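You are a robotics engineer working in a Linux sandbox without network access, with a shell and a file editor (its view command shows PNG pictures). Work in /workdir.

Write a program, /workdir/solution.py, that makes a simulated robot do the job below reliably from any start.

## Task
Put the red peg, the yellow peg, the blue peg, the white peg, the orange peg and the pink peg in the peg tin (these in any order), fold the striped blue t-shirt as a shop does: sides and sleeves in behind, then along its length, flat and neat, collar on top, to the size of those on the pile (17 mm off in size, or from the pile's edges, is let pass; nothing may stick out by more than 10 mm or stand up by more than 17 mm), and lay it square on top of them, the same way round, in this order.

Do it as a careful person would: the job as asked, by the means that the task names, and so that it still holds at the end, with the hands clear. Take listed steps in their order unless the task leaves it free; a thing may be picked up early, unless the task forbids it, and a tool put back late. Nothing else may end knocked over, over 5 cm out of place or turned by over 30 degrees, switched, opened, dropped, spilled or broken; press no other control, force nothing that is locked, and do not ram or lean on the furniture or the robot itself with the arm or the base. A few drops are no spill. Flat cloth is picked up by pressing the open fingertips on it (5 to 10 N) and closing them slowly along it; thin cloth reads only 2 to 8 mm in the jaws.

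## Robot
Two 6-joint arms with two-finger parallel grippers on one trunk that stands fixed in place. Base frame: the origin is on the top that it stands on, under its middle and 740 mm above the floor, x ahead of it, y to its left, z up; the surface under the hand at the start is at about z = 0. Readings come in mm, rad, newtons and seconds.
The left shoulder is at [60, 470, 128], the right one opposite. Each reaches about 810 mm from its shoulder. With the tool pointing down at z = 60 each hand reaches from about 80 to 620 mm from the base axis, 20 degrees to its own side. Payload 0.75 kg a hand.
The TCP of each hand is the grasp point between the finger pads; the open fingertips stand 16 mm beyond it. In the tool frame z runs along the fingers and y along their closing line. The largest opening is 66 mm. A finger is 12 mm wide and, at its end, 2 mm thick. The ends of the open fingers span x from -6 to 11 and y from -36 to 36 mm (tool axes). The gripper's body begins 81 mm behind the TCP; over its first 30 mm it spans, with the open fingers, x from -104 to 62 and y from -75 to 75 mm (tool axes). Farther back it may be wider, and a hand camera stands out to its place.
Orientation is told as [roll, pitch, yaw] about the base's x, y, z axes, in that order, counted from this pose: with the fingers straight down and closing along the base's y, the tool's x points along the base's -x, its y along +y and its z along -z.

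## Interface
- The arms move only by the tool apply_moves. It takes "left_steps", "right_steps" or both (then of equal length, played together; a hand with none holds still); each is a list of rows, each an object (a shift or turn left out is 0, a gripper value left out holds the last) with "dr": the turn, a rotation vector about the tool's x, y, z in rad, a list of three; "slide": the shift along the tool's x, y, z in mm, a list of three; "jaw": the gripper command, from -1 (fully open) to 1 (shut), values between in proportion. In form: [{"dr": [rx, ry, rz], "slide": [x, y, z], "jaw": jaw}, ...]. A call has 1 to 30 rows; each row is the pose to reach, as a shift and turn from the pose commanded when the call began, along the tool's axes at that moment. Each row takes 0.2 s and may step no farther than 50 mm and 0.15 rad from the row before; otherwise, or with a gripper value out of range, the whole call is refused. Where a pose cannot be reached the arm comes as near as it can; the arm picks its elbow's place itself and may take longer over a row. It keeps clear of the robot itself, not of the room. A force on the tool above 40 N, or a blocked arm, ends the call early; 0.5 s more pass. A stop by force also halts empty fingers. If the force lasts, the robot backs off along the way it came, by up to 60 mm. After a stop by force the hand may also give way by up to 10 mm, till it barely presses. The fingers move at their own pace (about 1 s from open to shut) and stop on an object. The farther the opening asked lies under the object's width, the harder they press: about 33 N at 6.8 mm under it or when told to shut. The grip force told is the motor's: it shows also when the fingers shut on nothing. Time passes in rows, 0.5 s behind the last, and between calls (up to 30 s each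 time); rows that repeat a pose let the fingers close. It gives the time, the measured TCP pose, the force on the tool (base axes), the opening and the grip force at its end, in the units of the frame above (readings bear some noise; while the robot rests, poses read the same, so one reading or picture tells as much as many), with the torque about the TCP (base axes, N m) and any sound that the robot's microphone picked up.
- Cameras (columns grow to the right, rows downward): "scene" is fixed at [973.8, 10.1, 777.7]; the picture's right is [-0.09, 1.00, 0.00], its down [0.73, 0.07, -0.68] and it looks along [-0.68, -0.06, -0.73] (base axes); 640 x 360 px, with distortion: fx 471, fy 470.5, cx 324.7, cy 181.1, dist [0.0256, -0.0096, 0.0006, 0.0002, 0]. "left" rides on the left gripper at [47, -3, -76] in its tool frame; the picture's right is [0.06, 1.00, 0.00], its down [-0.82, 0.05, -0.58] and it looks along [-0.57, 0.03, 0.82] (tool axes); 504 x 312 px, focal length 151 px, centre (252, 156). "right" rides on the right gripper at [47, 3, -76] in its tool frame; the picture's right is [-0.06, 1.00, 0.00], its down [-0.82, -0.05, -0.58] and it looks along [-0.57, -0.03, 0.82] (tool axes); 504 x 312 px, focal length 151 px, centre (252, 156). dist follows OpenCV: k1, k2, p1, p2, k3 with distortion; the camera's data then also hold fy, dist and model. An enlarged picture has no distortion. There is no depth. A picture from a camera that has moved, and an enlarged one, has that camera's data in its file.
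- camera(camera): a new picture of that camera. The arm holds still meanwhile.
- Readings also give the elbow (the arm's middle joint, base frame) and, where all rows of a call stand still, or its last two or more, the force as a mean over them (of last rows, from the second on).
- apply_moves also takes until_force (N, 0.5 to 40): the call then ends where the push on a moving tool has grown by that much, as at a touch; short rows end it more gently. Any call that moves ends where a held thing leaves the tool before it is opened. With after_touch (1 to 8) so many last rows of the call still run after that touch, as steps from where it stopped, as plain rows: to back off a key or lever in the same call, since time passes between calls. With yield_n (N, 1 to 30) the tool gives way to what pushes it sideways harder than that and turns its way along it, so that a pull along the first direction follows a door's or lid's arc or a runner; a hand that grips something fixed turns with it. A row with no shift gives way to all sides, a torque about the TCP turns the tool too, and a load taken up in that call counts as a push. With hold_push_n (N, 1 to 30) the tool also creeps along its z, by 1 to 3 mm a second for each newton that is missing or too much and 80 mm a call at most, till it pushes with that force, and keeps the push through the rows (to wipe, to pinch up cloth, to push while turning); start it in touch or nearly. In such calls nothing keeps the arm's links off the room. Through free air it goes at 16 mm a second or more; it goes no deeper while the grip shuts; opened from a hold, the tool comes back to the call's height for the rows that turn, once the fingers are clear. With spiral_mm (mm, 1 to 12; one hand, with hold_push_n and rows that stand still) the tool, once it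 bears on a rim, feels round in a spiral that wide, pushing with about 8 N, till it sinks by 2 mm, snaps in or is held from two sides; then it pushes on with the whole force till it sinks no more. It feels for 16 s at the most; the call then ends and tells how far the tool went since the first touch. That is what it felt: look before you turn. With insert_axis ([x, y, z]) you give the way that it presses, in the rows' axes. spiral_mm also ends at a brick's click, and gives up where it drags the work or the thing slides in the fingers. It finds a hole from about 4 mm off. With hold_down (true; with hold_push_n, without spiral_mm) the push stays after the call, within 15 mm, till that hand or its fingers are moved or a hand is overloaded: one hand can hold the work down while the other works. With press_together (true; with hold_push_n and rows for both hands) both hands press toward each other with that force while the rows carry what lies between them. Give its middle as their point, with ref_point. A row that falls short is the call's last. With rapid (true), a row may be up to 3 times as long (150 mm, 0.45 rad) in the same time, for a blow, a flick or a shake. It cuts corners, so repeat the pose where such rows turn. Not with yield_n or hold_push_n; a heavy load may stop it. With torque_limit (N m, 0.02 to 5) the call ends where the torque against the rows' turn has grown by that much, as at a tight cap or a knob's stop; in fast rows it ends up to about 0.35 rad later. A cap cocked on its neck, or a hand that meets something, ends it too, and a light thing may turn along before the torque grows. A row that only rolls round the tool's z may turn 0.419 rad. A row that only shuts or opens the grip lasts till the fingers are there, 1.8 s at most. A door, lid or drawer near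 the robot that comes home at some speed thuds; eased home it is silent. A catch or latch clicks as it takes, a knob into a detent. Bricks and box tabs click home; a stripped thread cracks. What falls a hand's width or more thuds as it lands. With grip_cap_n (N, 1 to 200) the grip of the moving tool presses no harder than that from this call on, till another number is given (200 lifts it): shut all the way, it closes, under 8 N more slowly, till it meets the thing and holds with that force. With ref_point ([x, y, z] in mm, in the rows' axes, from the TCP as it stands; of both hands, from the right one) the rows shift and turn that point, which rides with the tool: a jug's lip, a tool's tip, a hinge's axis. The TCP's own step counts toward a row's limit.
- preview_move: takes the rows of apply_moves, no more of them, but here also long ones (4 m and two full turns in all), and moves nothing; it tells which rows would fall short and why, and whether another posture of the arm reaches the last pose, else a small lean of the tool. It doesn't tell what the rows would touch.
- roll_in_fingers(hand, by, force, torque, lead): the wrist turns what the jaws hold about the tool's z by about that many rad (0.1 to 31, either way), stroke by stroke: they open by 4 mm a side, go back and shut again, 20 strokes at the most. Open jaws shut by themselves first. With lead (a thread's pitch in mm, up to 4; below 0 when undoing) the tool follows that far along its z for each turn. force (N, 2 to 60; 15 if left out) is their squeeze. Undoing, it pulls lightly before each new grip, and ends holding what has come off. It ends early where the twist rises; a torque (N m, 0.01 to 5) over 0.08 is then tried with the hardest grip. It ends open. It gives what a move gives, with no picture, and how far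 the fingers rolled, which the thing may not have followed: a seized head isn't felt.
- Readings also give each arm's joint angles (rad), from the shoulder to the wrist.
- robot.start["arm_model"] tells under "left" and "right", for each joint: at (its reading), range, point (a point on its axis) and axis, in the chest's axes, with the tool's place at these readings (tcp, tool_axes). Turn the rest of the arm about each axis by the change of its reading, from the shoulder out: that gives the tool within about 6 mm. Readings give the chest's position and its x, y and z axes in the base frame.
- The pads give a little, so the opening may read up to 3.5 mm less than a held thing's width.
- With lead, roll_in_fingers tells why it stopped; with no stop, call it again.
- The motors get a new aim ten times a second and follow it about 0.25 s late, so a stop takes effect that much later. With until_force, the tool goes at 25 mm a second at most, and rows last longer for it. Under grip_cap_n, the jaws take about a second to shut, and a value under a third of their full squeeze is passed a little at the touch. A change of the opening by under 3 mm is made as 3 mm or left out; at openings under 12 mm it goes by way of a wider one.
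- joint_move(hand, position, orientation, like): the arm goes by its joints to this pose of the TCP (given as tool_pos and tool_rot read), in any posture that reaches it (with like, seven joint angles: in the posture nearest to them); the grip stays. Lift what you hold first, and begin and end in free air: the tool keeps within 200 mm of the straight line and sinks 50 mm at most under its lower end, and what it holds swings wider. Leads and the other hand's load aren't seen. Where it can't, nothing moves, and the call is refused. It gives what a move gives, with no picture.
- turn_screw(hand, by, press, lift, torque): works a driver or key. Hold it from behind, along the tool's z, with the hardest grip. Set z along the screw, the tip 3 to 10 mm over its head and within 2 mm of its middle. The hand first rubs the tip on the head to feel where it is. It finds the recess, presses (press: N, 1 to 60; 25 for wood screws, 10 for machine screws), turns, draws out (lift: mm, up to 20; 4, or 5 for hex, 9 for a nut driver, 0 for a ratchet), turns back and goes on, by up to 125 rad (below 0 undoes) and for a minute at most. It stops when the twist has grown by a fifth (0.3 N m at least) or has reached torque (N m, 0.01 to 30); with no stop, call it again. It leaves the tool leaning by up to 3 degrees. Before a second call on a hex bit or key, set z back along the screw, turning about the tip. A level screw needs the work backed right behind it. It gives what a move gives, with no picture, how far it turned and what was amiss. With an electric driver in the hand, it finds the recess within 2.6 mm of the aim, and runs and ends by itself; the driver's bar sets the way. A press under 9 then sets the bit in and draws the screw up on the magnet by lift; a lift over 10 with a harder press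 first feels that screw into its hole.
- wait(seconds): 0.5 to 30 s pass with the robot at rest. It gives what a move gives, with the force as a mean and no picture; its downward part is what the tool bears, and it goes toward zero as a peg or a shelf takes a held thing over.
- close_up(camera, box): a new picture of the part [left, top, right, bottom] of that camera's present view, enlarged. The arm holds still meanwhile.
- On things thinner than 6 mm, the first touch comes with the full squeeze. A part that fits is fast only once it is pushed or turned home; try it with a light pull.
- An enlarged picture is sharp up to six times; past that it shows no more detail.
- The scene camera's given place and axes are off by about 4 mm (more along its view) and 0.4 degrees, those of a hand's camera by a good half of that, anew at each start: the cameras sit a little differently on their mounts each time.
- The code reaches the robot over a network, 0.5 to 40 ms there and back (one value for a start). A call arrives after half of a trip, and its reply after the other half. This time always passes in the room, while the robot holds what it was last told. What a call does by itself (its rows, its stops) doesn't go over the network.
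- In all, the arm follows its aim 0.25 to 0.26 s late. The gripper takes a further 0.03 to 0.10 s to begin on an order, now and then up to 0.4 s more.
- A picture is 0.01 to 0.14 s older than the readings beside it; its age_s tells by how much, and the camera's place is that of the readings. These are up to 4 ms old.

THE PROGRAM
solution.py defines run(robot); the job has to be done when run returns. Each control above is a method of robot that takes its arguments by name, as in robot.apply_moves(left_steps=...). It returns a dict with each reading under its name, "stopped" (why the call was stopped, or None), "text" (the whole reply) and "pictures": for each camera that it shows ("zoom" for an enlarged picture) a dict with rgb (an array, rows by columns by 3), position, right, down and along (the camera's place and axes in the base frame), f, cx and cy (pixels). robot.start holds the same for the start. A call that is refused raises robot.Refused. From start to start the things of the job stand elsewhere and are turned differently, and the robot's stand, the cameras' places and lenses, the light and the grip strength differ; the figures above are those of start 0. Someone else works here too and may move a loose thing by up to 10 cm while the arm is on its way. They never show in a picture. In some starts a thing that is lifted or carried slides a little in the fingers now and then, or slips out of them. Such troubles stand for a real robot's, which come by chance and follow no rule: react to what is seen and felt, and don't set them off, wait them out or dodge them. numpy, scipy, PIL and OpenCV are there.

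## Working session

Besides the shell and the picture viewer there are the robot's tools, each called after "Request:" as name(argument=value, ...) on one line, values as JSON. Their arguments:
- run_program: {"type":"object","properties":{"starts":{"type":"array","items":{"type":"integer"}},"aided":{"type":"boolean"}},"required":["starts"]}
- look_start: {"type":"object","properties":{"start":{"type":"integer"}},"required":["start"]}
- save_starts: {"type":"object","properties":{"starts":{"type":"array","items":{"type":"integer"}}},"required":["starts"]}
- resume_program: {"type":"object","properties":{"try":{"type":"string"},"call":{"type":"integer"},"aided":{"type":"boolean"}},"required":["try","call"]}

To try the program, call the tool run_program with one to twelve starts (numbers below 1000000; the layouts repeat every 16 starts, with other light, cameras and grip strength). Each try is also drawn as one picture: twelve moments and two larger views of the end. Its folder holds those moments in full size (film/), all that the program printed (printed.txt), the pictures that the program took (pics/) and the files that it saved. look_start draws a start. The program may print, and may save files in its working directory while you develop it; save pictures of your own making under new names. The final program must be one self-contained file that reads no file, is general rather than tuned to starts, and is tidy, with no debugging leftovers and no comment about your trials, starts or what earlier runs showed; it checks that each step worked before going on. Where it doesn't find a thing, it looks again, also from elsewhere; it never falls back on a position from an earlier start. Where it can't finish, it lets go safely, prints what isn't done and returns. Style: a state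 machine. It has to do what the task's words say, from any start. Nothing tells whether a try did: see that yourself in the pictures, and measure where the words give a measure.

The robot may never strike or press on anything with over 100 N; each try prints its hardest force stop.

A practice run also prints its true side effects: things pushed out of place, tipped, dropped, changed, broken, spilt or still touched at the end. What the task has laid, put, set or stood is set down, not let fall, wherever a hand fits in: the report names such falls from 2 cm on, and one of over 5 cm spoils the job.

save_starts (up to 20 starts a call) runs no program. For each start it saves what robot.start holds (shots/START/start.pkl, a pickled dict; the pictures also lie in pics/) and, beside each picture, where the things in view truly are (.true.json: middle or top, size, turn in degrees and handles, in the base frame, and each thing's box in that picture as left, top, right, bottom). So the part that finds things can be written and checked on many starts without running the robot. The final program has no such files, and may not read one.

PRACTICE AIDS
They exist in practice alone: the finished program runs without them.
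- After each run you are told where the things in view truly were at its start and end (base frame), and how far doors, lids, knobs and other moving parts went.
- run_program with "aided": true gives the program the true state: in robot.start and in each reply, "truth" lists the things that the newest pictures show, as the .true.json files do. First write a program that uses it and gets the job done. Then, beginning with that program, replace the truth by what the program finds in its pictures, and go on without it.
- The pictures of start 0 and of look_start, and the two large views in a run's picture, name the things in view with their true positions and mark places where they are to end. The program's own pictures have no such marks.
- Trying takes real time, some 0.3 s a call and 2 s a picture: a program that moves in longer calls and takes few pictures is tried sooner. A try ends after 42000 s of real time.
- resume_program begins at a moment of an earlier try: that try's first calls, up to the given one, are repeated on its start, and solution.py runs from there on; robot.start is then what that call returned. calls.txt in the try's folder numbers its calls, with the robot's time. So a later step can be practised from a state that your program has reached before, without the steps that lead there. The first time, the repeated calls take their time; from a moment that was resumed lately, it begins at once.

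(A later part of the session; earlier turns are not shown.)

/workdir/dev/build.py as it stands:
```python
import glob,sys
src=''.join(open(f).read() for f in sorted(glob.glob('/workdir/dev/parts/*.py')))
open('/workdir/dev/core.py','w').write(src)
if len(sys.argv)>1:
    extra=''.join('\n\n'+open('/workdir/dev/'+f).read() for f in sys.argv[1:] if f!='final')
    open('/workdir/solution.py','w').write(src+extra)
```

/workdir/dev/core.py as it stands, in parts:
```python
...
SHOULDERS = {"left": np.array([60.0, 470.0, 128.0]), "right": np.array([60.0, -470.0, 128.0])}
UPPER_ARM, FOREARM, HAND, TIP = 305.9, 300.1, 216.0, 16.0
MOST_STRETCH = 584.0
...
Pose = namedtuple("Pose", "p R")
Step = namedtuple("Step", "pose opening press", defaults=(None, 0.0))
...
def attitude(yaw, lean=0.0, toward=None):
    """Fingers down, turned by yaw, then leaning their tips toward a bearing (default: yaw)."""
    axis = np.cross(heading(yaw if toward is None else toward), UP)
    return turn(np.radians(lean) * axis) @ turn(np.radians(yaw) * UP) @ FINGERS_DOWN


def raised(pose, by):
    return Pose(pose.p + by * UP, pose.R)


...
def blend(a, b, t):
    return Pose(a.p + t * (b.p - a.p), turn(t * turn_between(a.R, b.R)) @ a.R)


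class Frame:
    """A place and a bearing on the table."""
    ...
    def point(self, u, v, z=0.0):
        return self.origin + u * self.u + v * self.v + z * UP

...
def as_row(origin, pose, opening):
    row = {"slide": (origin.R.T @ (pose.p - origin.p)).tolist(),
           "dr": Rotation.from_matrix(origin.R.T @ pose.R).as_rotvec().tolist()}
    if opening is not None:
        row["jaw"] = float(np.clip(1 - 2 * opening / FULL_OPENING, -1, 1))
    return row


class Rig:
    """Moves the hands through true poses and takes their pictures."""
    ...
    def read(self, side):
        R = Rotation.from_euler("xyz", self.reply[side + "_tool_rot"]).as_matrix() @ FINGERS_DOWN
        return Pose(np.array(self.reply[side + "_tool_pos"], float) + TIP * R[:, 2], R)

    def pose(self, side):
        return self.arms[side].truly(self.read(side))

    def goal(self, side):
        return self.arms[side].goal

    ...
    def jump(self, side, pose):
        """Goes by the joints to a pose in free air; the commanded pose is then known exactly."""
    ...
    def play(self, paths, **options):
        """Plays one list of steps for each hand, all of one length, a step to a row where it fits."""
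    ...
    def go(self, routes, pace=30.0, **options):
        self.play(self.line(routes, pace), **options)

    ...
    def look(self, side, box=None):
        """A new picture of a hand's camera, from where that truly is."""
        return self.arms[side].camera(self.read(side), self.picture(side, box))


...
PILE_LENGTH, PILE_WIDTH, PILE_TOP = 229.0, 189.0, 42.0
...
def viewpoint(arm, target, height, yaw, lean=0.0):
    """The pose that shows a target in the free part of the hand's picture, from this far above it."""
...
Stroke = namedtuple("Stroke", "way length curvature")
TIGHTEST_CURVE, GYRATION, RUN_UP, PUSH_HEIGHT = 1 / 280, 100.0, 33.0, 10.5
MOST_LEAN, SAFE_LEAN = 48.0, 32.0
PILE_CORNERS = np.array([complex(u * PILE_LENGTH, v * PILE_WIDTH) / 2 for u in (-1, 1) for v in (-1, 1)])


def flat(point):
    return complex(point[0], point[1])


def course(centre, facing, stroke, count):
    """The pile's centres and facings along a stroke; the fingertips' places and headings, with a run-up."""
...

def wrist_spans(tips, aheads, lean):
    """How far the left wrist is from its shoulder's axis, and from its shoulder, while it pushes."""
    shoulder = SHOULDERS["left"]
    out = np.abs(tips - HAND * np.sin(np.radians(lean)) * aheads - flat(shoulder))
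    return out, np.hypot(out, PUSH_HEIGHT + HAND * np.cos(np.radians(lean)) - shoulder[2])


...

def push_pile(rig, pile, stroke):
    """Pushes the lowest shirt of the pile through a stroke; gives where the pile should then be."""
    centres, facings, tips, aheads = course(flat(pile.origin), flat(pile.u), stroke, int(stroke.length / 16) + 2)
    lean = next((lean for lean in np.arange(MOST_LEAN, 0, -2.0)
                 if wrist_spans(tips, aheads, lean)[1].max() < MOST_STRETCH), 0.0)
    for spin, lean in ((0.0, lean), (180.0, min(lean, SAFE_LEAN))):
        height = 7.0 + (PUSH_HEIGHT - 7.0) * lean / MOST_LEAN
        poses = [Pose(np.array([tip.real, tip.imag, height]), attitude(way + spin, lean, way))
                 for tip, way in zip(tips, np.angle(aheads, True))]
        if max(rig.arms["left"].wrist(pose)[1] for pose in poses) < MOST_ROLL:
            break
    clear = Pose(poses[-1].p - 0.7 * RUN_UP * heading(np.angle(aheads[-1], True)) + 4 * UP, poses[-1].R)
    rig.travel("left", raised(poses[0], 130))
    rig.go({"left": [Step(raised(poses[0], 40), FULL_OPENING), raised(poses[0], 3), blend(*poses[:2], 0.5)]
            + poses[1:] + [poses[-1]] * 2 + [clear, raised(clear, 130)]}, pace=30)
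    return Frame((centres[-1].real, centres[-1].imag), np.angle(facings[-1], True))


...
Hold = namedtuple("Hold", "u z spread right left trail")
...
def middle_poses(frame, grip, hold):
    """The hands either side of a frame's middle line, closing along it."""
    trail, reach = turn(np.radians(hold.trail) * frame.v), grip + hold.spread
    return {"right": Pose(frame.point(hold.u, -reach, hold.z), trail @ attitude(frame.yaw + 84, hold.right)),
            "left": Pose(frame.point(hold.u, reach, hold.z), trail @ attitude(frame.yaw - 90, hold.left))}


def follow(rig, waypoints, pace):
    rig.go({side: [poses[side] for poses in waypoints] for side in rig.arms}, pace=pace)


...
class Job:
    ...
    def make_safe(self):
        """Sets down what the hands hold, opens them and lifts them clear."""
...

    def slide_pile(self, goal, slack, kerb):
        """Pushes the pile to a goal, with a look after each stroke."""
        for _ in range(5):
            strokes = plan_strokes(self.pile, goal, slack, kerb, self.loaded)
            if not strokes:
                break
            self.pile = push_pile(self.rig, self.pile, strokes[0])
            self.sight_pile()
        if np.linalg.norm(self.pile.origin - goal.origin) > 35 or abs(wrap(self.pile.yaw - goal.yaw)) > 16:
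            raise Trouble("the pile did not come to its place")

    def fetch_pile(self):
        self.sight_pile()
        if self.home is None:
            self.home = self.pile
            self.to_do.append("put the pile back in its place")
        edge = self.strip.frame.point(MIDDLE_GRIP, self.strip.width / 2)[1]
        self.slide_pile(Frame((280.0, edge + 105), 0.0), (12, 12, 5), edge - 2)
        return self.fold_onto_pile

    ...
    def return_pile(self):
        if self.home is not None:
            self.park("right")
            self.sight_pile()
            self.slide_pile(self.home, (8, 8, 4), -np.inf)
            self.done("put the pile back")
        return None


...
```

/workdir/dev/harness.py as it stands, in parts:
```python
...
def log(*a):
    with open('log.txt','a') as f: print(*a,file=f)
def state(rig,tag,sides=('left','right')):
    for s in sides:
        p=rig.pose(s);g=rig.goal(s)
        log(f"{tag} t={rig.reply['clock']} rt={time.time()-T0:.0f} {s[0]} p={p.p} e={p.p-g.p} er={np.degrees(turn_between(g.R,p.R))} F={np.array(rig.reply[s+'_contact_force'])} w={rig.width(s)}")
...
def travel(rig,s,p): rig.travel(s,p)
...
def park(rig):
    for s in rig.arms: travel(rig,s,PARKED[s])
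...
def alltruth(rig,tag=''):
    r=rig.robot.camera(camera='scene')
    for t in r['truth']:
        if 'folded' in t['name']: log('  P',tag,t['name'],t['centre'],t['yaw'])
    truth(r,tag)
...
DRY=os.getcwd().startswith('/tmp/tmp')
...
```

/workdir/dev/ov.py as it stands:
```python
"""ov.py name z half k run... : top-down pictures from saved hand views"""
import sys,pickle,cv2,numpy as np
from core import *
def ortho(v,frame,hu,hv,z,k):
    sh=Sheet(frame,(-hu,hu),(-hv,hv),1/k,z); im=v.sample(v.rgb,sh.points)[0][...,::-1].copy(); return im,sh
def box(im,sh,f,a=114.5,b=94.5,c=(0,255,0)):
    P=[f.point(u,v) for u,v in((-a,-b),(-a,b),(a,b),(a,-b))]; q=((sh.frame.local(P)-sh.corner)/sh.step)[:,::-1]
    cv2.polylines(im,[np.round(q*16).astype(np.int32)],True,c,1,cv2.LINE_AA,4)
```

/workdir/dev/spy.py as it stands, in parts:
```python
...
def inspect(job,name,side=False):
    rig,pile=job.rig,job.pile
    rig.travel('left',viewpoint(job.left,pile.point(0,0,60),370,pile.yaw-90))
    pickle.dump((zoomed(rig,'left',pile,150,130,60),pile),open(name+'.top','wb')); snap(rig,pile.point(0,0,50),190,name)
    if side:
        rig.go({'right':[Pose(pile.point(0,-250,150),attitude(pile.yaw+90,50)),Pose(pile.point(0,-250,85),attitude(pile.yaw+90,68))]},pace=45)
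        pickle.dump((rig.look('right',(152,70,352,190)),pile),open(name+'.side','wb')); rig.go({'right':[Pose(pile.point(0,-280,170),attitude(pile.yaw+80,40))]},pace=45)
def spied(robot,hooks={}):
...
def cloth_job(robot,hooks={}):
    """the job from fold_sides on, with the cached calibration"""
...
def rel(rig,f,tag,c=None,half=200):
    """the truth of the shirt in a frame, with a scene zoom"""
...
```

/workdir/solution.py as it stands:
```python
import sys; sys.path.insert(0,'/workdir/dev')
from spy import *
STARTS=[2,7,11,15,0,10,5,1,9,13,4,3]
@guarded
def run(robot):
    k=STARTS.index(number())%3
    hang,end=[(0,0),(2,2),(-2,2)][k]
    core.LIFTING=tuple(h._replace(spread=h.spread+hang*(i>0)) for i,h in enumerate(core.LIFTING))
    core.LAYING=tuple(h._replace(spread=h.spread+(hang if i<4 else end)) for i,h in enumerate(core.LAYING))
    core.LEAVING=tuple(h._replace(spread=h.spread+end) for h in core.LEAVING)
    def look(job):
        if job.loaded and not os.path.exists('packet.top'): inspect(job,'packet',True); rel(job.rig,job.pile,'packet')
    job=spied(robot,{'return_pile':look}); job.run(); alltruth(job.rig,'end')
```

View /workdir/dev/m.png

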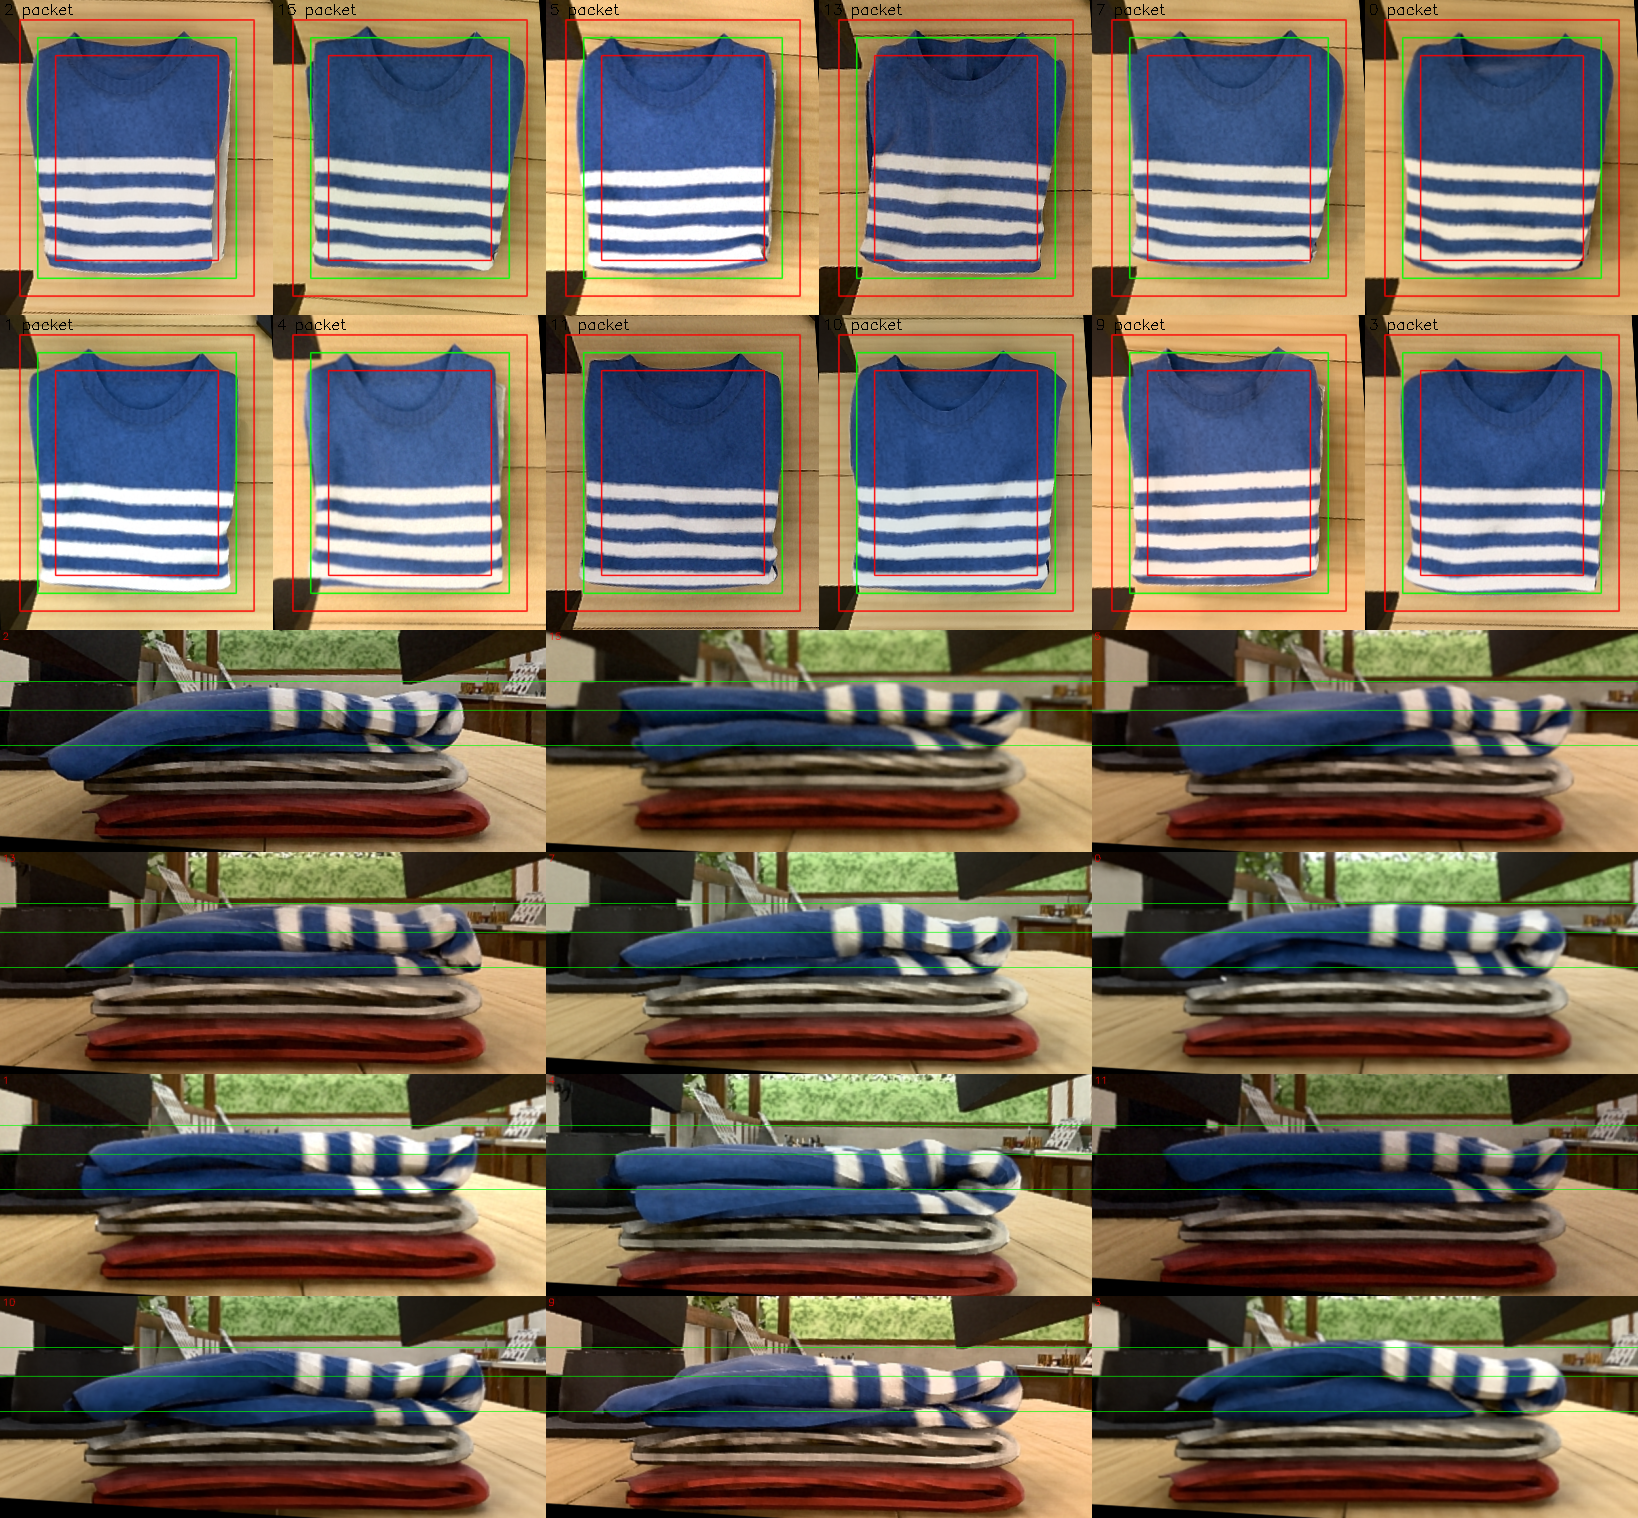

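```bash
cd /workdir/dev && cat tops.py sides.py dry.py; grep -h 'R packet' ../runs/021_*/log.txt; grep -h measure_ ../runs/021_*/log.txt | paste - -
```

```text
"""tops.py name[,name] k run... : packets from above, with the pile's box and the 17 mm band"""
import sys,pickle,glob,cv2,numpy as np,os
from ov import *
names=sys.argv[1].split(','); k=float(sys.argv[2]); ims=[]
for pat in sys.argv[3:]:
    for r in sorted(glob.glob('/workdir/runs/'+pat)):
        for n in names:
            if not os.path.exists(f'{r}/{n}.top'): continue
            v,f=pickle.load(open(f'{r}/{n}.top','rb')); im,sh=ortho(v,f,150,130,55,k); box(im,sh,f); box(im,sh,f,131.5,111.5,(0,0,255)); box(im,sh,f,97.5,77.5,(0,0,255))
            cv2.putText(im,r.split('start')[1]+' '+n,(3,14),0,.5,(0,0,0)); ims.append(im)
c=min(len(ims),max(1,int(1700/ims[0].shape[1])))
while len(ims)%c: ims.append(np.zeros_like(ims[0]))
cv2.imwrite('/workdir/dev/m.png',np.vstack([np.hstack(ims[i:i+c]) for i in range(0,len(ims),c)]))
"""sides.py name run... : packets from the side, drawn on the pile's middle plane with height lines at 42, 63, 80"""
import sys,pickle,glob,cv2,numpy as np,os
from core import *
ims=[]
for pat in sys.argv[2:]:
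  for r in sorted(glob.glob('/workdir/runs/'+pat)):
    fn=f'{r}/{sys.argv[1]}.side'
    if not os.path.exists(fn): continue
    v,f=pickle.load(open(fn,'rb')); k=2.6
    z,u=np.meshgrid(np.arange(110,-20,-1/k),np.arange(-160,160,1/k),indexing='ij'); P=f.origin+u[...,None]*f.u+z[...,None]*UP-40*f.v
    im=v.sample(v.rgb,P)[0][...,::-1].copy()
    for h in (42,63,80): cv2.line(im,(0,int((110-h)*k)),(2000,int((110-h)*k)),(0,255,0),1)
    cv2.putText(im,r.split('start')[1],(3,14),0,.5,(0,0,255)); ims.append(im)
while len(ims)%2: ims.append(ims[0]*0)
cv2.imwrite('m1.png',np.vstack([np.hstack(ims[i:i+2]) for i in range(0,len(ims),2)]))
"""dry.py start [start...] : runs solution.py against a kinematic stand-in to catch crashes and reach trouble"""
import sys,os,pickle,runpy,tempfile,json,numpy as np,copy
from scipy.spatial.transform import Rotation as Ro
sys.path.insert(0,'/workdir/dev'); import core
FD=np.diag([-1.,1,-1]); SH={'left':np.array([60,470,128.]),'right':np.array([60,-470,128.])}
class Fake:
    class Refused(Exception): pass
    def __init__(s,n):
        s.start=pickle.load(open(f'/workdir/shots/{n%16}/start.pkl','rb')); s.t=0; s.calls=0; s.pics=0
        s.P={h:(np.array(s.start[h+'_tool_pos'],float),Ro.from_euler('xyz',s.start[h+'_tool_rot']).as_matrix()@FD) for h in SH}; s.w={h:66. for h in SH}
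        import glob
        tj=json.load(open(glob.glob(f'/workdir/shots/{n%16}/pics/*scene.true.json')[0])); s.truth=tj if isinstance(tj,list) else next(v for v in tj.values() if isinstance(v,list))
        s.start['truth']=s.truth
    def rep(s):
        s.calls+=1; r={'stopped':None,'text':'','clock':round(s.t,1),'pictures':{},'truth':s.truth}
        for h,(p,R) in s.P.items():
            A=core.Arm(h); q=core.Pose(p+16*R[:,2],R); p,R=A.bent(q,A.sag(q)); p=p-16*R[:,2]
            r[h+'_tool_pos']=p.tolist(); r[h+'_tool_rot']=Ro.from_matrix(R@FD).as_euler('xyz').tolist(); r[h+'_contact_force']=[0,0,0]; r[h+'_gripper_width']=max(s.w[h],4.5); r[h+'_gripper_force']=0
        return r
    def chk(s,h,p,R):
        w=p-200*R[:,2]; d=np.linalg.norm(w-SH[h])
        if d>600: print('  REACH',s.calls,h,p.round(),round(d))
        b,r=core.Arm(h).wrist(core.Pose(p+16*R[:,2],R))
        if b>2.17 or r>3.0: print('  WRIST',s.calls,h,p.round(),round(b,2),round(r,2))
        low=min((p+R@[x,y,-81])[2] for x in(-104,62) for y in(-75,75))
        if low<0: print('  BODY LOW',s.calls,h,p.round(),round(low))
    def apply_moves(s,left_steps=None,right_steps=None,**k):
        n=0
        for h,st in(('left',left_steps),('right',right_steps)):
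            if not st: continue
            assert 1<=len(st)<=30; n=len(st); p0,R0=s.P[h]; lp,lR=p0,R0
            for r in st:
                p=p0+R0@np.array(r.get('slide',[0,0,0])); R=R0@Ro.from_rotvec(r.get('dr',[0,0,0])).as_matrix()
                assert np.linalg.norm(p-lp)<=50 and Ro.from_matrix(R@lR.T).magnitude()<=.15
                s.chk(h,p,R); lp,lR=p,R
                if 'jaw' in r: s.w[h]=33*(1-r['jaw'])
            s.P[h]=(lp,lR)
        s.t+=.2*n+.5; return s.rep()
    def joint_move(s,hand,position,orientation,like=None):
        s.P[hand]=(np.array(position),Ro.from_euler('xyz',orientation).as_matrix()@FD); s.chk(hand,*s.P[hand]); s.t+=2; return s.rep()
    def wait(s,seconds): s.t+=seconds; return s.rep()
    def camera(s,camera): r=s.rep(); s.pics+=1; r['pictures']={camera:s.start['pictures'][camera]}; return r
    def close_up(s,camera,box): r=s.rep(); s.pics+=1; r['pictures']={'zoom':s.start['pictures'][camera]}; return r
for n in map(int,sys.argv[1:]):
    d=tempfile.mkdtemp(suffix=f'_start{n}'); os.chdir(d); f=Fake(n)
    runpy.run_path('/workdir/solution.py')['run'](f); print(n,'ok',f.calls,'calls',round(f.t),'s',f.pics,'pics',d)
  R packet top 79.0 own [[-69, -23, 51], [-93, 22, 51], [-63, -31, 59], [-41, 53, 57]] neck [-109, 7, 43] cor [[90, -88], [98, 75], [-98, 101], [-103, -86]]
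  R packet top 75.0 own [[-112, -49, 54], [-105, 23, 53], [-49, -9, 47], [-51, 41, 59]] neck [-109, 8, 54] cor [[89, -84], [95, 92], [-101, 96], [-103, -92]]
  R packet top 80.0 own [[-81, -38, 53], [-93, 39, 47], [-59, -29, 54], [-31, 46, 55]] neck [-104, -10, 43] cor [[97, -91], [106, 78], [-87, 105], [-100, -88]]
  R packet top 79.0 own [[-89, -32, 51], [-98, 23, 49], [-34, -11, 53], [-30, 60, 60]] neck [-101, 2, 51] cor [[94, -88], [94, 93], [-95, 94], [-103, -81]]
  R packet top 80.0 own [[-74, -23, 56], [-87, 10, 49], [-60, -44, 56], [-35, 65, 55]] neck [-117, 4, 51] cor [[100, 76], [-98, 95], [-107, -81], [96, -85]]
  R packet top 76.0 own [[-108, -51, 52], [-107, 53, 49], [-57, -28, 47], [-45, 50, 55]] neck [-111, 7, 45] cor [[94, -87], [100, 73], [-96, 106], [-96, -98]]
  R packet top 76.0 own [[-80, -41, 55], [-87, 14, 48], [-56, -46, 60], [-65, 36, 61]] neck [-109, -13, 43] cor [[102, -81], [103, 65], [-98, 85], [-105, -102]]
  R packet top 83.0 own [[-74, -39, 58], [-97, 55, 49], [-44, -47, 58], [-25, 48, 55]] neck [-101, 4, 43] cor [[100, -87], [105, 82], [-98, 94], [-91, -92]]
  R packet top 80.0 own [[-86, -49, 53], [-83, 11, 54], [-38, -3, 48], [-21, 52, 64]] neck [-97, -11, 53] cor [[110, -85], [107, 86], [-94, 78], [-85, -96]]
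  R packet top 78.0 own [[-97, -39, 51], [-101, 20, 51], [-51, -25, 54], [-50, 39, 61]] neck [-105, -19, 51] cor [[98, -84], [94, 78], [-100, 79], [-92, -102]]
  R packet top 80.0 own [[-98, -29, 48], [-104, 52, 49], [-69, -18, 49], [-46, 48, 56]] neck [-108, 4, 47] cor [[93, -85], [100, 78], [-94, 103], [-99, -96]]
  R packet top 79.0 own [[-85, -34, 51], [-95, 40, 46], [-54, -23, 49], [-36, 54, 74]] neck [-106, -8, 43] cor [[103, -82], [97, 83], [-100, 79], [-99, -97]]
    measure_strip (551,33,-2) 420.5 170.0	    measure_packet [ 0.5 -1.5  0.5 10.5]
    measure_strip (549,40,-1) 421.5 178.0	    measure_packet [0.5 0.5 6.5 1.5]
    measure_strip (553,39,-1) 420.0 177.0	    measure_packet [-0.5  1.5  4.5  9.5]
    measure_strip (549,39,-1) 417.0 176.0	    measure_packet [-3.5 -0.5  3.5  0.5]
    measure_strip (548,45,-1) 421.0 169.0	    measure_packet [ 4.5 -2.5 -5.5  9.5]
    measure_strip (550,44,-0) 422.0 175.0	    measure_packet [ 6.5 -5.5  1.5 14.5]
    measure_strip (554,48,1) 422.0 163.0	    measure_packet [ 2.5 -1.5  7.5 -6.5]
    measure_strip (551,41,-0) 416.5 176.0	    measure_packet [-5.5  4.5 -0.5  9.5]
    measure_strip (552,40,-1) 419.0 177.5	    measure_packet [ 4.5 -1.5  3.5 -4.5]
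    measure_strip (544,39,-1) 417.0 173.0	    measure_packet [ 1.5 -2.5  4.5 -7.5]
    measure_strip (545,42,-1) 423.5 173.0	    measure_packet [ 3.5 -8.5 -0.5 13.5]
    measure_strip (549,52,1) 419.0 172.0	    measure_packet [ 0.5 -6.5  4.5 -7.5]
```

```bash
cd /workdir/dev && cat > ../solution.py <<'E'
import sys; sys.path.insert(0,'/workdir/dev')
from harness import *
@guarded
def run(robot):
    rig=Rig(robot); park(rig); arm=rig.arms['left']
    tool=lambda a:Pose(a.p-TIP*a.R[:,2],a.R)
    def prev(poses):
        o=tool(arm.aim); r=robot.preview_move(left_steps=[as_row(o,tool(p),None) for p in poses]); return r
    for way,lean in ((0,48),(0,32),(0,16),(-15,48),(15,48)):
        R=attitude(way,lean)
        rig.jump('left',Pose(np.array([150.,240.,140.]),R))
        for y in (255,265,275,285,295,310):
            poses=[Pose(np.array([140.,y,140.]),R),Pose(np.array([140.,y,60.]),R)]+[Pose(np.array([x,y,10.]),R) for x in np.arange(140.,341,20)]
            r=prev(poses); log(way,lean,y,{k:v for k,v in r.items() if k not in('pictures','text','truth')} if y==255 and lean==48 and way==0 else '',r['text'][:420])
    v=rig.travel('left',viewpoint(arm,np.array([200.,470,0]),330,180)); pickle.dump(rig.look('left'),open('base1.view','wb'))
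    v=rig.travel('left',viewpoint(arm,np.array([200.,470,0]),330,90)); pickle.dump(rig.look('left'),open('base2.view','wb'))
    v=rig.travel('left',viewpoint(arm,np.array([230.,470,0]),300,-90)); pickle.dump(rig.look('left'),open('base3.view','wb'))
E
python3 - <<'E'
import sys; sys.path.insert(0,'/workdir/dev')
import runpy; runpy.run_path('/workdir/solution.py'); print('ok')
E
cat ov.py
```

```text
ok
"""ov.py name z half k run... : top-down pictures from saved hand views"""
import sys,pickle,cv2,numpy as np
from core import *
def ortho(v,frame,hu,hv,z,k):
    sh=Sheet(frame,(-hu,hu),(-hv,hv),1/k,z); im=v.sample(v.rgb,sh.points)[0][...,::-1].copy(); return im,sh
def box(im,sh,f,a=114.5,b=94.5,c=(0,255,0)):
    P=[f.point(u,v) for u,v in((-a,-b),(-a,b),(a,b),(a,-b))]; q=((sh.frame.local(P)-sh.corner)/sh.step)[:,::-1]
    cv2.polylines(im,[np.round(q*16).astype(np.int32)],True,c,1,cv2.LINE_AA,4)
```

Request:
run_program(starts=[13], aided=true)

```text
start 13: the program ran to its end; ended at 16 s after 39 calls; force stops 0; side effects: none; picture: runs/022_start13/film.png
truly, at the start (base frame, mm): peg middle [611.0, -312.0, 8.0], turned 79.0 degrees; tin top [357.0, -237.0, 4.0], turned 78.0 degrees; peg middle [536.0, -67.0, 8.0], turned -113.0 degrees; peg middle [562.0, -327.0, 8.0], turned 84.0 degrees; peg middle [624.0, -85.0, 8.0], turned 70.0 degrees; peg middle [571.0, -206.0, 8.0], turned -116.0 degrees; peg middle [485.0, -77.0, 8.0], turned 92.0 degrees; striped blue t-shirt middle [407.0, 142.0, 2.0], its own corners (two of the hem, then the upper outer ends) [[642.0, -20.0, 2.0], [635.0, 313.0, 2.0], [288.0, 392.0, 2.0], [297.0, -113.0, 3.0]], the middle of its top edge [204.0, 138.0, 2.0], 100% lying open; peg tin middle [357.0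, -237.0, 25.0], turned 78.0 degrees
truly, at the end (base frame, mm): peg middle [611.0, -312.0, 8.0], turned 79.0 degrees; tin top [357.0, -237.0, 4.0], turned 78.0 degrees; peg middle [536.0, -67.0, 8.0], turned -113.0 degrees; peg middle [562.0, -327.0, 8.0], turned 84.0 degrees; peg middle [624.0, -85.0, 8.0], turned 70.0 degrees; peg middle [571.0, -206.0, 8.0], turned -116.0 degrees; peg middle [485.0, -77.0, 8.0], turned 92.0 degrees; striped blue t-shirt middle [407.0, 142.0, 2.0], its own corners (two of the hem, then the upper outer ends) [[642.0, -20.0, 2.0], [635.0, 313.0, 2.0], [288.0, 392.0, 2.0], [297.0, -113.0, 3.0]], the middle of its top edge [204.0, 138.0, 2.0], 100% lying open; peg tin middle [357.0, -237.0, 25.0], turned 78.0 degrees; folded cream t-shirt middle [423.0, 569.0, 31.0], turned 108.0 degrees; folded red t-shirt middle [414.0, 559.0, 10.0], turned 106.0 degrees
EXC Trouble('a hand fell short of its goal')
```

```bash
cd /workdir/runs/022_start13 && cut -c1-520 log.txt; ls
```

```text
0 48 255 {'stopped': None, 'every row is in reach': ''} every row is in reach
0 48 265  every row is in reach
0 48 275  every row is in reach
0 48 285  left hand would fall short: row 3, 4 (row 3: the arm would meet the robot's body; short by 27.0 mm and 0.0 rad; another posture of the arm reaches the last pose)
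0 48 295  left hand would fall short: row 3, 4, 5, 6, 7, 8, 9, 10, 11, 12, 13 (row 3: the arm would meet the robot's body; short by 35.0 mm and 0.0 rad; another posture of the arm reaches the last pose)
0 48 310  left hand would fall short: row 2, 3, 4, 5, 6, 7, 8, 9, 10, 11, 12, 13 (row 2: the arm would meet the robot's body; short by 9.0 mm and 0.0 rad; another posture of the arm reaches the last pose)
0 32 255  every row is in reach
0 32 265  every row is in reach
0 32 275  every row is in reach
0 32 285  every row is in reach
0 32 295  left hand would fall short: row 3, 4, 5 (row 3: the arm would meet the robot's body; short by 14.0 mm and 0.0 rad; another posture of the arm reaches the last pose)
0 32 310  left hand would fall short: row 3, 4, 5, 6, 7, 8, 9, 10, 11, 12, 13 (row 3: the arm would meet the robot's body; short by 35.0 mm and 0.0 rad; another posture of the arm reaches the last pose)
0 16 255  every row is in reach
0 16 265  every row is in reach
0 16 275  every row is in reach
0 16 285  every row is in reach
0 16 295  every row is in reach
0 16 310  left hand would fall short: row 3 (row 3: the arm would meet the robot's body; short by 6.0 mm and 0.0 rad; another posture of the arm reaches the last pose)
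-15 48 255  every row is in reach
-15 48 265  every row is in reach
-15 48 275  left hand would fall short: row 3, 4, 5 (row 3: the arm would meet the robot's body; short by 23.0 mm and 0.0 rad; another posture of the arm reaches the last pose)
-15 48 285  left hand would fall short: row 3, 4, 5, 6, 7, 8, 9, 10, 11, 12, 13 (row 3: the arm would meet the robot's body; short by 33.0 mm and 0.0 rad; another posture of the arm reaches the last pose)
-15 48 295  left hand would fall short: row 3, 4, 5, 6, 7, 8, 9, 10, 11, 12, 13 (row 3: the arm would meet the robot's body; short by 40.0 mm and 0.0 rad; another posture of the arm reaches the last pose)
-15 48 310  left hand would fall short: row 2, 3, 4, 5, 6, 7, 8, 9, 10, 11, 12, 13 (row 2: the arm would meet the robot's body; short by 9.0 mm and 0.0 rad; another posture of the arm reaches the last pose)
15 48 255  every row is in reach
15 48 265  every row is in reach
15 48 275  every row is in reach
15 48 285  every row is in reach
15 48 295  every row is in reach
15 48 310  left hand would fall short: row 3, 4, 5, 6, 7, 8, 9, 10, 11, 12, 13 (row 3: the arm would meet the robot's body; short by 35.0 mm and 0.0 rad; another posture of the arm reaches the last pose)
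Traceback (most recent call last):
  File "/workdir/dev/core.py", line 301, in travel
    self.jump(side, pose)
    ~~~~~~~~~^^^^^^^^^^^^
  File "/workdir/dev/core.py", line 237, in jump
    self.reply = self.robot.joint_move(
                 ~~~~~~~~~~~~~~~~~~~~~^
Refused: it found no way there; nothing moved

During handling of the above exception, another exception occurred:

Traceback (most recent call last):
  File "/workdir/dev/harness.py", line 57, in run
    try: f(robot)
         ~^^^^^^^
  File "solution.py", line 15, in run
    v=rig.travel('left',viewpoint(arm,np.array([200.,470,0]),330,180)); pickle.dump(rig.look('left'),open('base1.view','wb'))
  File "/workdir/dev/core.py", line 304, in travel
    self.go({side: [raised(end, max(0.0, 190.0 - end.p[2])) for end in (here, pose)] + [pose]}, pace=45)
    ~~~~~~~^^^^^^^^^^^^^^^^^^^^^^^^^^^^^^^^^^^^^^^^^^^^^^^^^^^^^^^^^^^^^^^^^^^^^^^^^^^^^^^^^^^^^^^^^^^^^
  File "/workdir/dev/core.py", line 296, in go
    self.play(self.line(routes, pace), **options)
    ~~~~~~~~~^^^^^^^^^^^^^^^^^^^^^^^^^^^^^^^^^^^^
  File "/workdir/dev/core.py", line 277, in play
    raise Trouble("a hand fell short of its goal")
core.Trouble: a hand fell short of its goal

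calls.txt
film
film.png
log.txt
pics
printed.txt
solution.py
```

```bash
cd /workdir/dev && cat sub.py && cp parts/55_pile.py /tmp/55_old.py && python3 - <<'E'
from sub import *
import inspect
src=open('/workdir/dev/parts/55_pile.py').read()
a=src.index('def wrist_spans'); b=src.index('def push_pile')
new='''def overreach(tips, aheads, lean):
    """By how much the pushing arm is stretched too far, and by how much wrist and hand are too near its base."""
    sine, cosine = np.sin(np.radians(lean)), np.cos(np.radians(lean))
    wrist, hand = (np.abs(tips - back * sine * aheads - BASE) for back in (HAND, 100.0))
    stretch = np.hypot(wrist, PUSH_HEIGHT + HAND * cosine - SHOULDERS["left"][2])
    return stretch - MOST_STRETCH, np.r_[180 - wrist, 176 + lean / 2 - hand]


def gaps_to_base(centres, facings):
    """How far the pile's outline is from the axis of the arm's base."""
    base = (BASE - centres) / facings
    return np.hypot(np.maximum(np.abs(base.real) - PILE_LENGTH / 2, 0), np.maximum(np.abs(base.imag) - PILE_WIDTH / 2, 0))


def plan_strokes(pile, goal, kerb, loaded):
    """The strokes that bring the pile near enough to a goal, keeping it left of y = kerb."""
    def faults(x, ways):
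        centre, facing, found = flat(pile.origin), flat(pile.u), []
        for way, length, curve in zip(ways, x[::2], x[1::2]):
            centres, facings, tips, aheads = course(centre, facing, Stroke(way, length, curve * TIGHTEST_CURVE), 7)
            far, near = overreach(tips, aheads, 0.0 if way == 180 and not loaded else SAFE_LEAN)
            corners = (centres[1:, None] + facings[1:, None] * PILE_CORNERS).ravel()
            excess = np.r_[far + 4, near + 4, BASE_CLEARANCE - gaps_to_base(centres[1:], facings[1:]), kerb - corners.imag]
            found += [np.maximum(excess, 0) / 4, [0.7 * curve, length / 400]]
            centre, facing = centres[-1], facings[-1]
        miss = centre - flat(goal.origin)
        return np.concatenate(found + [np.array([miss.real, miss.imag, np.angle(facing / flat(goal.u), True)]) / SLACK])

    side = 90 if goal.origin[1] > pile.origin[1] else -90
    plans = [(np.sum(faults([], ()) ** 2), [])]
    for along in (0, 180):
        for ways in ((side,), (along,), (side, side), (side, along), (along, side), (side, along, side),
                     (along, side, along), (along, side, side), (side, side, along)):
            fit = least_squares(faults, [100.0, 0.0] * len(ways), x_scale=[100.0, 1.0] * len(ways), args=(ways,),
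                                bounds=([10.0, -1.0] * len(ways), [450.0, 1.0] * len(ways)), max_nfev=30)
            plans.append((2 * fit.cost + 1.5 * len(ways), [Stroke(way, length, curve * TIGHTEST_CURVE)
                                                           for way, length, curve in zip(ways, fit.x[::2], fit.x[1::2])]))
    return min(plans, key=lambda plan: plan[0])[1]


'''
src=src[:a]+new+src[b:]
src=src.replace('''    lean = next((lean for lean in np.arange(MOST_LEAN, 0, -2.0)
                 if wrist_spans(tips, aheads, lean)[1].max() < MOST_STRETCH), 0.0)
''','''    lean = next((lean for lean in np.arange(MOST_LEAN, 0, -2.0) if overreach(tips, aheads, lean)[0].max() < 0), 0.0)
    if overreach(tips, aheads, lean)[1].max() > 0:
        lean = min(lean, SAFE_LEAN)
''')
src=src.replace('''MOST_LEAN, SAFE_LEAN = 48.0, 32.0
''','''MOST_LEAN, SAFE_LEAN = 48.0, 32.0
SLACK = (12.0, 12.0, 5.0)       # how near to a goal is near enough: in x, in y and in degrees
BASE, BASE_CLEARANCE = complex(*SHOULDERS["left"][:2]), 133.0
''')
open('/workdir/dev/parts/55_pile.py','w').write(src)
j=open('/workdir/dev/parts/80_job.py').read()
j=j.replace('def slide_pile(self, goal, slack, kerb):','def slide_pile(self, goal, kerb=-np.inf):').replace('plan_strokes(self.pile, goal, slack, kerb, self.loaded)','plan_strokes(self.pile, goal, kerb, self.loaded)').replace('0.0), (12, 12, 5), edge - 2)','0.0), edge - 2)').replace('self.slide_pile(self.home, (8, 8, 4), -np.inf)','self.slide_pile(self.home)')
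open('/workdir/dev/parts/80_job.py','w').write(j)
E
python3 build.py && cat > t10.py <<'E'
from core import *
import time
H=[(391,589,-7),(316,586,30),(396,592,19),(387,627,31),(362,616,11),(351,577,-27),(388,586,-24),(480,472,7),(370,608,20),(419,562,33),(408,571,8),(309,608,-6),(354,540,16),(423,569,18),(449,590,2),(307,586,-11)]
def sim(p,goal,kerb,loaded):
    out=[]
    for _ in range(5):
        t=time.time(); S=plan_strokes(p,goal,kerb,loaded)
        if not S: break
        s=S[0]; c,f,tips,ah=course(flat(p.origin),flat(p.u),s,30)
        lean=next((l for l in np.arange(MOST_LEAN,0,-2.) if overreach(tips,ah,l)[0].max()<0),0.)
        if overreach(tips,ah,lean)[1].max()>0: lean=min(lean,SAFE_LEAN)
        out.append(f'({s.way},{s.length:.0f},{np.degrees(s.length*s.curvature):.0f}|L{lean:.0f} gap{gaps_to_base(c,f).min():.0f} n{overreach(tips,ah,lean)[1].max():.0f})')
        p=Frame((c[-1].real,c[-1].imag),np.angle(f[-1],True))
    return ' '.join(out)+f' -> {p.origin[0]-goal.origin[0]:.0f},{p.origin[1]-goal.origin[1]:.0f},{p.yaw-goal.yaw:.0f}'
for n,h in enumerate(H):
    home=Frame(h,h[2])
    print(n,'F',sim(home,Frame((280,240),0),133,False)); 
    for st in ((280,238,0),(289,255,-5)): print('   R',sim(Frame(st,st[2]),home,-np.inf,True))
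E
time python3 t10.py
```

```text
def sub(f,*pairs):
    f=f if f.startswith('/') else '/workdir/dev/'+f
    s=open(f).read()
    for a,b in pairs:
        assert s.count(a)>=1,(f,a); s=s.replace(a,b)
    open(f,'w').write(s)
def between(f,a,b,new):
    f=f if f.startswith('/') else '/workdir/dev/'+f
    s=open(f).read(); i=s.index(a); j=s.index(b,i) if b else len(s)
    open(f,'w').write(s[:i]+new+s[j:])
0 F (-90,350,7|L48 gap202 n-110) (180,89,0|L20 gap172 n-247) -> 0,0,0
   R (0,89,-0|L48 gap173 n-31) (90,352,-7|L38 gap202 n-116) -> -0,-0,-0
   R (90,178,-23|L48 gap151 n-58) (90,173,20|L48 gap153 n-99) -> -1,0,-0
1 F (-90,360,-28|L48 gap165 n-111) (180,135,-2|L6 gap172 n-236) -> 0,0,0
   R (0,109,-6|L48 gap173 n-22) (90,367,36|L32 gap165 n-151) -> -0,-0,-0
   R (0,107,2|L32 gap166 n-11) (90,353,33|L34 gap165 n-151) -> -0,-0,-0
2 F (-90,357,-26|L48 gap243 n-187) (180,154,8|L0 gap168 n-214) -> 0,6,2
   R (0,134,-13|L48 gap173 n-3) (90,375,32|L34 gap242 n-205) -> -0,-0,-0
   R (0,130,-4|L32 gap166 n-3) (90,356,26|L32 gap239 n-197) -> -3,-0,-2
3 F (-90,233,-34|L48 gap247 n-209) (-90,167,1|L48 gap270 n-182) (180,155,2|L0 gap172 n-224) -> 0,0,0
   R (0,148,-20|L32 gap173 n-10) (90,430,51|L34 gap246 n-229) -> -0,-0,-0
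   R (0,134,-2|L32 gap166 n-5) (90,157,2|L32 gap270 n-237) (90,240,36|L48 gap247 n-236) -> -0,-0,-0
4 F (-90,377,-10|L48 gap208 n-134) (180,120,-1|L10 gap172 n-239) -> 0,0,0
   R (0,110,-2|L48 gap173 n-28) (90,382,13|L32 gap207 n-143) -> -0,-0,-0
   R (0,94,1|L32 gap166 n-9) (90,370,15|L42 gap206 n-142) -> -0,-0,-0
5 F (0,14,-0|L48 gap164 n-28) (-90,344,26|L48 gap131 n-19) -> 1,0,-1
   R (90,346,-27|L48 gap128 n-16) -> 9,-6,-0
   R (90,323,-22|L48 gap145 n-36) (180,29,-0|L44 gap164 n-256) -> -0,-0,0
6 F (-90,158,-0|L46 gap138 n-154) (-90,208,24|L48 gap135 n-10) -> 0,0,-0
   R (90,209,-24|L48 gap135 n-48) (90,159,-0|L48 gap138 n-52) -> -0,-0,-0
   R (90,347,-22|L48 gap144 n-37) -> -5,1,-3
7 F (180,162,-22|L0 gap133 n-185) (-90,247,13|L48 gap132 n-27) -> 4,-1,-2
   R (0,163,-24|L32 gap173 n-5) (90,274,31|L34 gap302 n-285) -> -0,-0,-0
   R (0,160,-4|L32 gap166 n-4) (90,79,-7|L32 gap313 n-263) (90,162,23|L48 gap302 n-290) -> -1,0,-0
8 F (-90,374,-19|L48 gap224 n-159) (180,158,-1|L0 gap172 n-226) -> 0,0,0
   R (0,124,-10|L48 gap173 n-14) (90,386,29|L32 gap223 n-180) -> -0,-0,-0
   R (0,123,-2|L32 gap166 n-6) (90,371,27|L32 gap223 n-179) -> -0,-0,-0
9 F (180,116,-7|L16 gap133 n-215) (-90,272,-23|L48 gap133 n-74) (180,107,-3|L16 gap172 n-247) -> 0,0,0
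   R (0,159,-25|L32 gap173 n-2) (90,374,56|L32 gap239 n-262) -> -3,0,-2
   R (0,149,-4|L32 gap166 n-4) (90,106,-4|L32 gap298 n-255) (90,230,46|L48 gap238 n-279) -> -0,-0,-0
10 F (-90,330,-7|L48 gap244 n-167) (180,154,-1|L2 gap172 n-232) -> 0,0,0
   R (0,126,-9|L48 gap173 n-19) (90,343,16|L32 gap242 n-186) -> -0,-0,-0
   R (0,126,-1|L32 gap166 n-7) (90,328,14|L32 gap242 n-185) -> -0,-0,-0
11 F (0,21,-4|L32 gap137 n-4) (-90,368,6|L48 gap132 n-41) -> 7,-0,-4
   R (0,26,1|L48 gap173 n-39) (90,369,-5|L48 gap132 n-44) -> 6,-1,2
   R (90,353,0|L48 gap132 n-47) -> 10,-1,1
12 F (-90,302,-14|L48 gap187 n-121) (180,121,-2|L10 gap172 n-240) -> 0,0,0
   R (0,107,-3|L48 gap173 n-27) (90,308,19|L32 gap187 n-159) -> -0,-0,-0
   R (0,97,2|L32 gap166 n-11) (90,295,19|L38 gap187 n-161) -> -0,-0,-0
13 F (-90,193,-24|L48 gap261 n-223) (-90,143,2|L48 gap276 n-184) (180,153,3|L0 gap172 n-223) -> 0,0,0
   R (0,145,-18|L32 gap173 n-14) (90,359,35|L34 gap261 n-233) -> -0,-0,-0
   R (0,137,-3|L32 gap166 n-5) (90,131,1|L32 gap277 n-249) (90,201,24|L48 gap261 n-237) -> -0,-0,-0
14 F (-90,351,-9|L48 gap275 n-201) (180,154,9|L0 gap168 n-214) -> 1,7,2
   R (0,138,-12|L48 gap173 n-11) (90,368,14|L32 gap273 n-208) -> -0,-0,-0
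   R (0,137,-4|L32 gap166 n-3) (90,352,10|L32 gap272 n-204) -> -1,-0,-1
15 F (0,49,-10|L32 gap125 n-6) (-90,342,19|L48 gap135 n-31) -> 5,-1,-3
   R (90,147,-14|L48 gap132 n-104) (90,204,4|L48 gap138 n-60) (180,30,0|L46 gap132 n-245) -> 7,2,0
   R (90,333,-6|L48 gap136 n-46) (180,21,-0|L48 gap132 n-246) -> 7,2,0
real	0m51.515s
user	0m51.412s
sys	0m0.100s
```

```bash
cd /workdir/dev && python3 build.py && grep -n "overreach\|gaps_to_base\|SLACK\|slide_pile" parts/*.py && ls ../runs | tail -3
```

```text
parts/55_pile.py:10:SLACK = (12.0, 12.0, 5.0)       # how near to a goal is near enough: in x, in y and in degrees
parts/55_pile.py:30:def overreach(tips, aheads, lean):
parts/55_pile.py:38:def gaps_to_base(centres, facings):
parts/55_pile.py:50:            far, near = overreach(tips, aheads, 0.0 if way == 180 and not loaded else SAFE_LEAN)
parts/55_pile.py:52:            excess = np.r_[far + 4, near + 4, BASE_CLEARANCE - gaps_to_base(centres[1:], facings[1:]), kerb - corners.imag]
parts/55_pile.py:56:        return np.concatenate(found + [np.array([miss.real, miss.imag, np.angle(facing / flat(goal.u), True)]) / SLACK])
parts/55_pile.py:73:    lean = next((lean for lean in np.arange(MOST_LEAN, 0, -2.0) if overreach(tips, aheads, lean)[0].max() < 0), 0.0)
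parts/55_pile.py:74:    if overreach(tips, aheads, lean)[1].max() > 0:
parts/80_job.py:253:    def slide_pile(self, goal, kerb=-np.inf):
parts/80_job.py:270:        self.slide_pile(Frame((280.0, edge + 105), 0.0), edge - 2)
parts/80_job.py:297:            self.slide_pile(self.home)
021_start7
021_start9
022_start13
```

```bash
cd /workdir/dev && cat > ../solution.py <<'E'
import sys; sys.path.insert(0,'/workdir/dev')
from spy import *
def pair(pile,u,v,z,r,l): return middle_poses(pile,v,Hold(u,z,0,r,l,0))
def press(rig,poses,force,slide=None):
    rig.play({s:[Step(raised(p,8))]+[Step(p,None,force*k) for k in (0,.5,1,1)] for s,p in poses.items()}); state(rig,'   press')
    if slide:
        rig.play({s:[Step(blend(p,slide[s],t),None,force) for t in (.33,.67,1,1)] for s,p in poses.items()}); state(rig,'   slid'); poses=slide
    rig.go({s:[raised(p,12),raised(p,40)] for s,p in poses.items()},pace=15)
def ready(job,poses,opening):
    rig=job.rig
    for s in ('left','right'): rig.travel(s,raised(poses[s],110))
    rig.go({s:[Step(raised(p,40),opening),raised(p,40)] for s,p in poses.items()})
def square(job):
    rig,pile=job.rig,job.pile
    P=lambda v,z=47:pair(pile,-58,v,z,14,2)
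    ready(job,P(122),66.)
    follow(rig,[P(122),P(122)],15)
    for s in rig.arms: rig.arms[s].trim[:3]+=0.7*(P(122)[s].p-rig.pose(s).p)
    follow(rig,[P(95),P(95),P(95)],9); state(rig,'   sq'); rel(rig,pile,'squaring',pile.point(-30,0,60),170)
    follow(rig,[P(118),P(122,170)],20)
def widen(job):
    rig,pile=job.rig,job.pile
    P=lambda v:pair(pile,76,v,60,26,22)
    ready(job,P(62),36.); press(rig,P(62),3.,P(72)); follow(rig,[pair(pile,76,90,170,26,22)],30)
def pat(job):
    rig,pile=job.rig,job.pile
    spots=[pair(pile,u,v,58,r,l) for u,v,r,l in ((64,70,24,20),(-8,70,24,20),(-8,30,42,40),(64,30,42,40))]
    ready(job,spots[0],66.)
    for P in spots:
        follow(rig,[{s:raised(p,40) for s,p in P.items()}],30); press(rig,P,7.)
    follow(rig,[pair(pile,76,90,170,26,22)],30)
@guarded
def run(robot):
    def see(job,name,side):
        job.park('right'); inspect(job,name,side); rel(job.rig,job.pile,name)
    def look(job):
        if job.loaded and not os.path.exists('p0.top'):
            see(job,'p0',True)
            for i,f in enumerate((square,widen,pat)):
                try: f(job)
                except (Trouble,robot.Refused) as t:
                    log('FAIL',f.__name__,t,job.rig.reply['text'][:300]); job.make_safe()
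                see(job,f'p{i+1}',i==2)
    job=spied(robot,{'return_pile':look})
    if DRY: job=cloth_job(robot,{'return_pile':look})
    job.run(); alltruth(job.rig,'end')
E
python3 dry.py 3 11 2>&1 | tail -20
```

```text
Done.
3 ok 102 calls 169 s 21 pics /tmp/tmpt3xo6ljv_start3
Done.
11 ok 102 calls 169 s 21 pics /tmp/tmpbx7o6z90_start11
```

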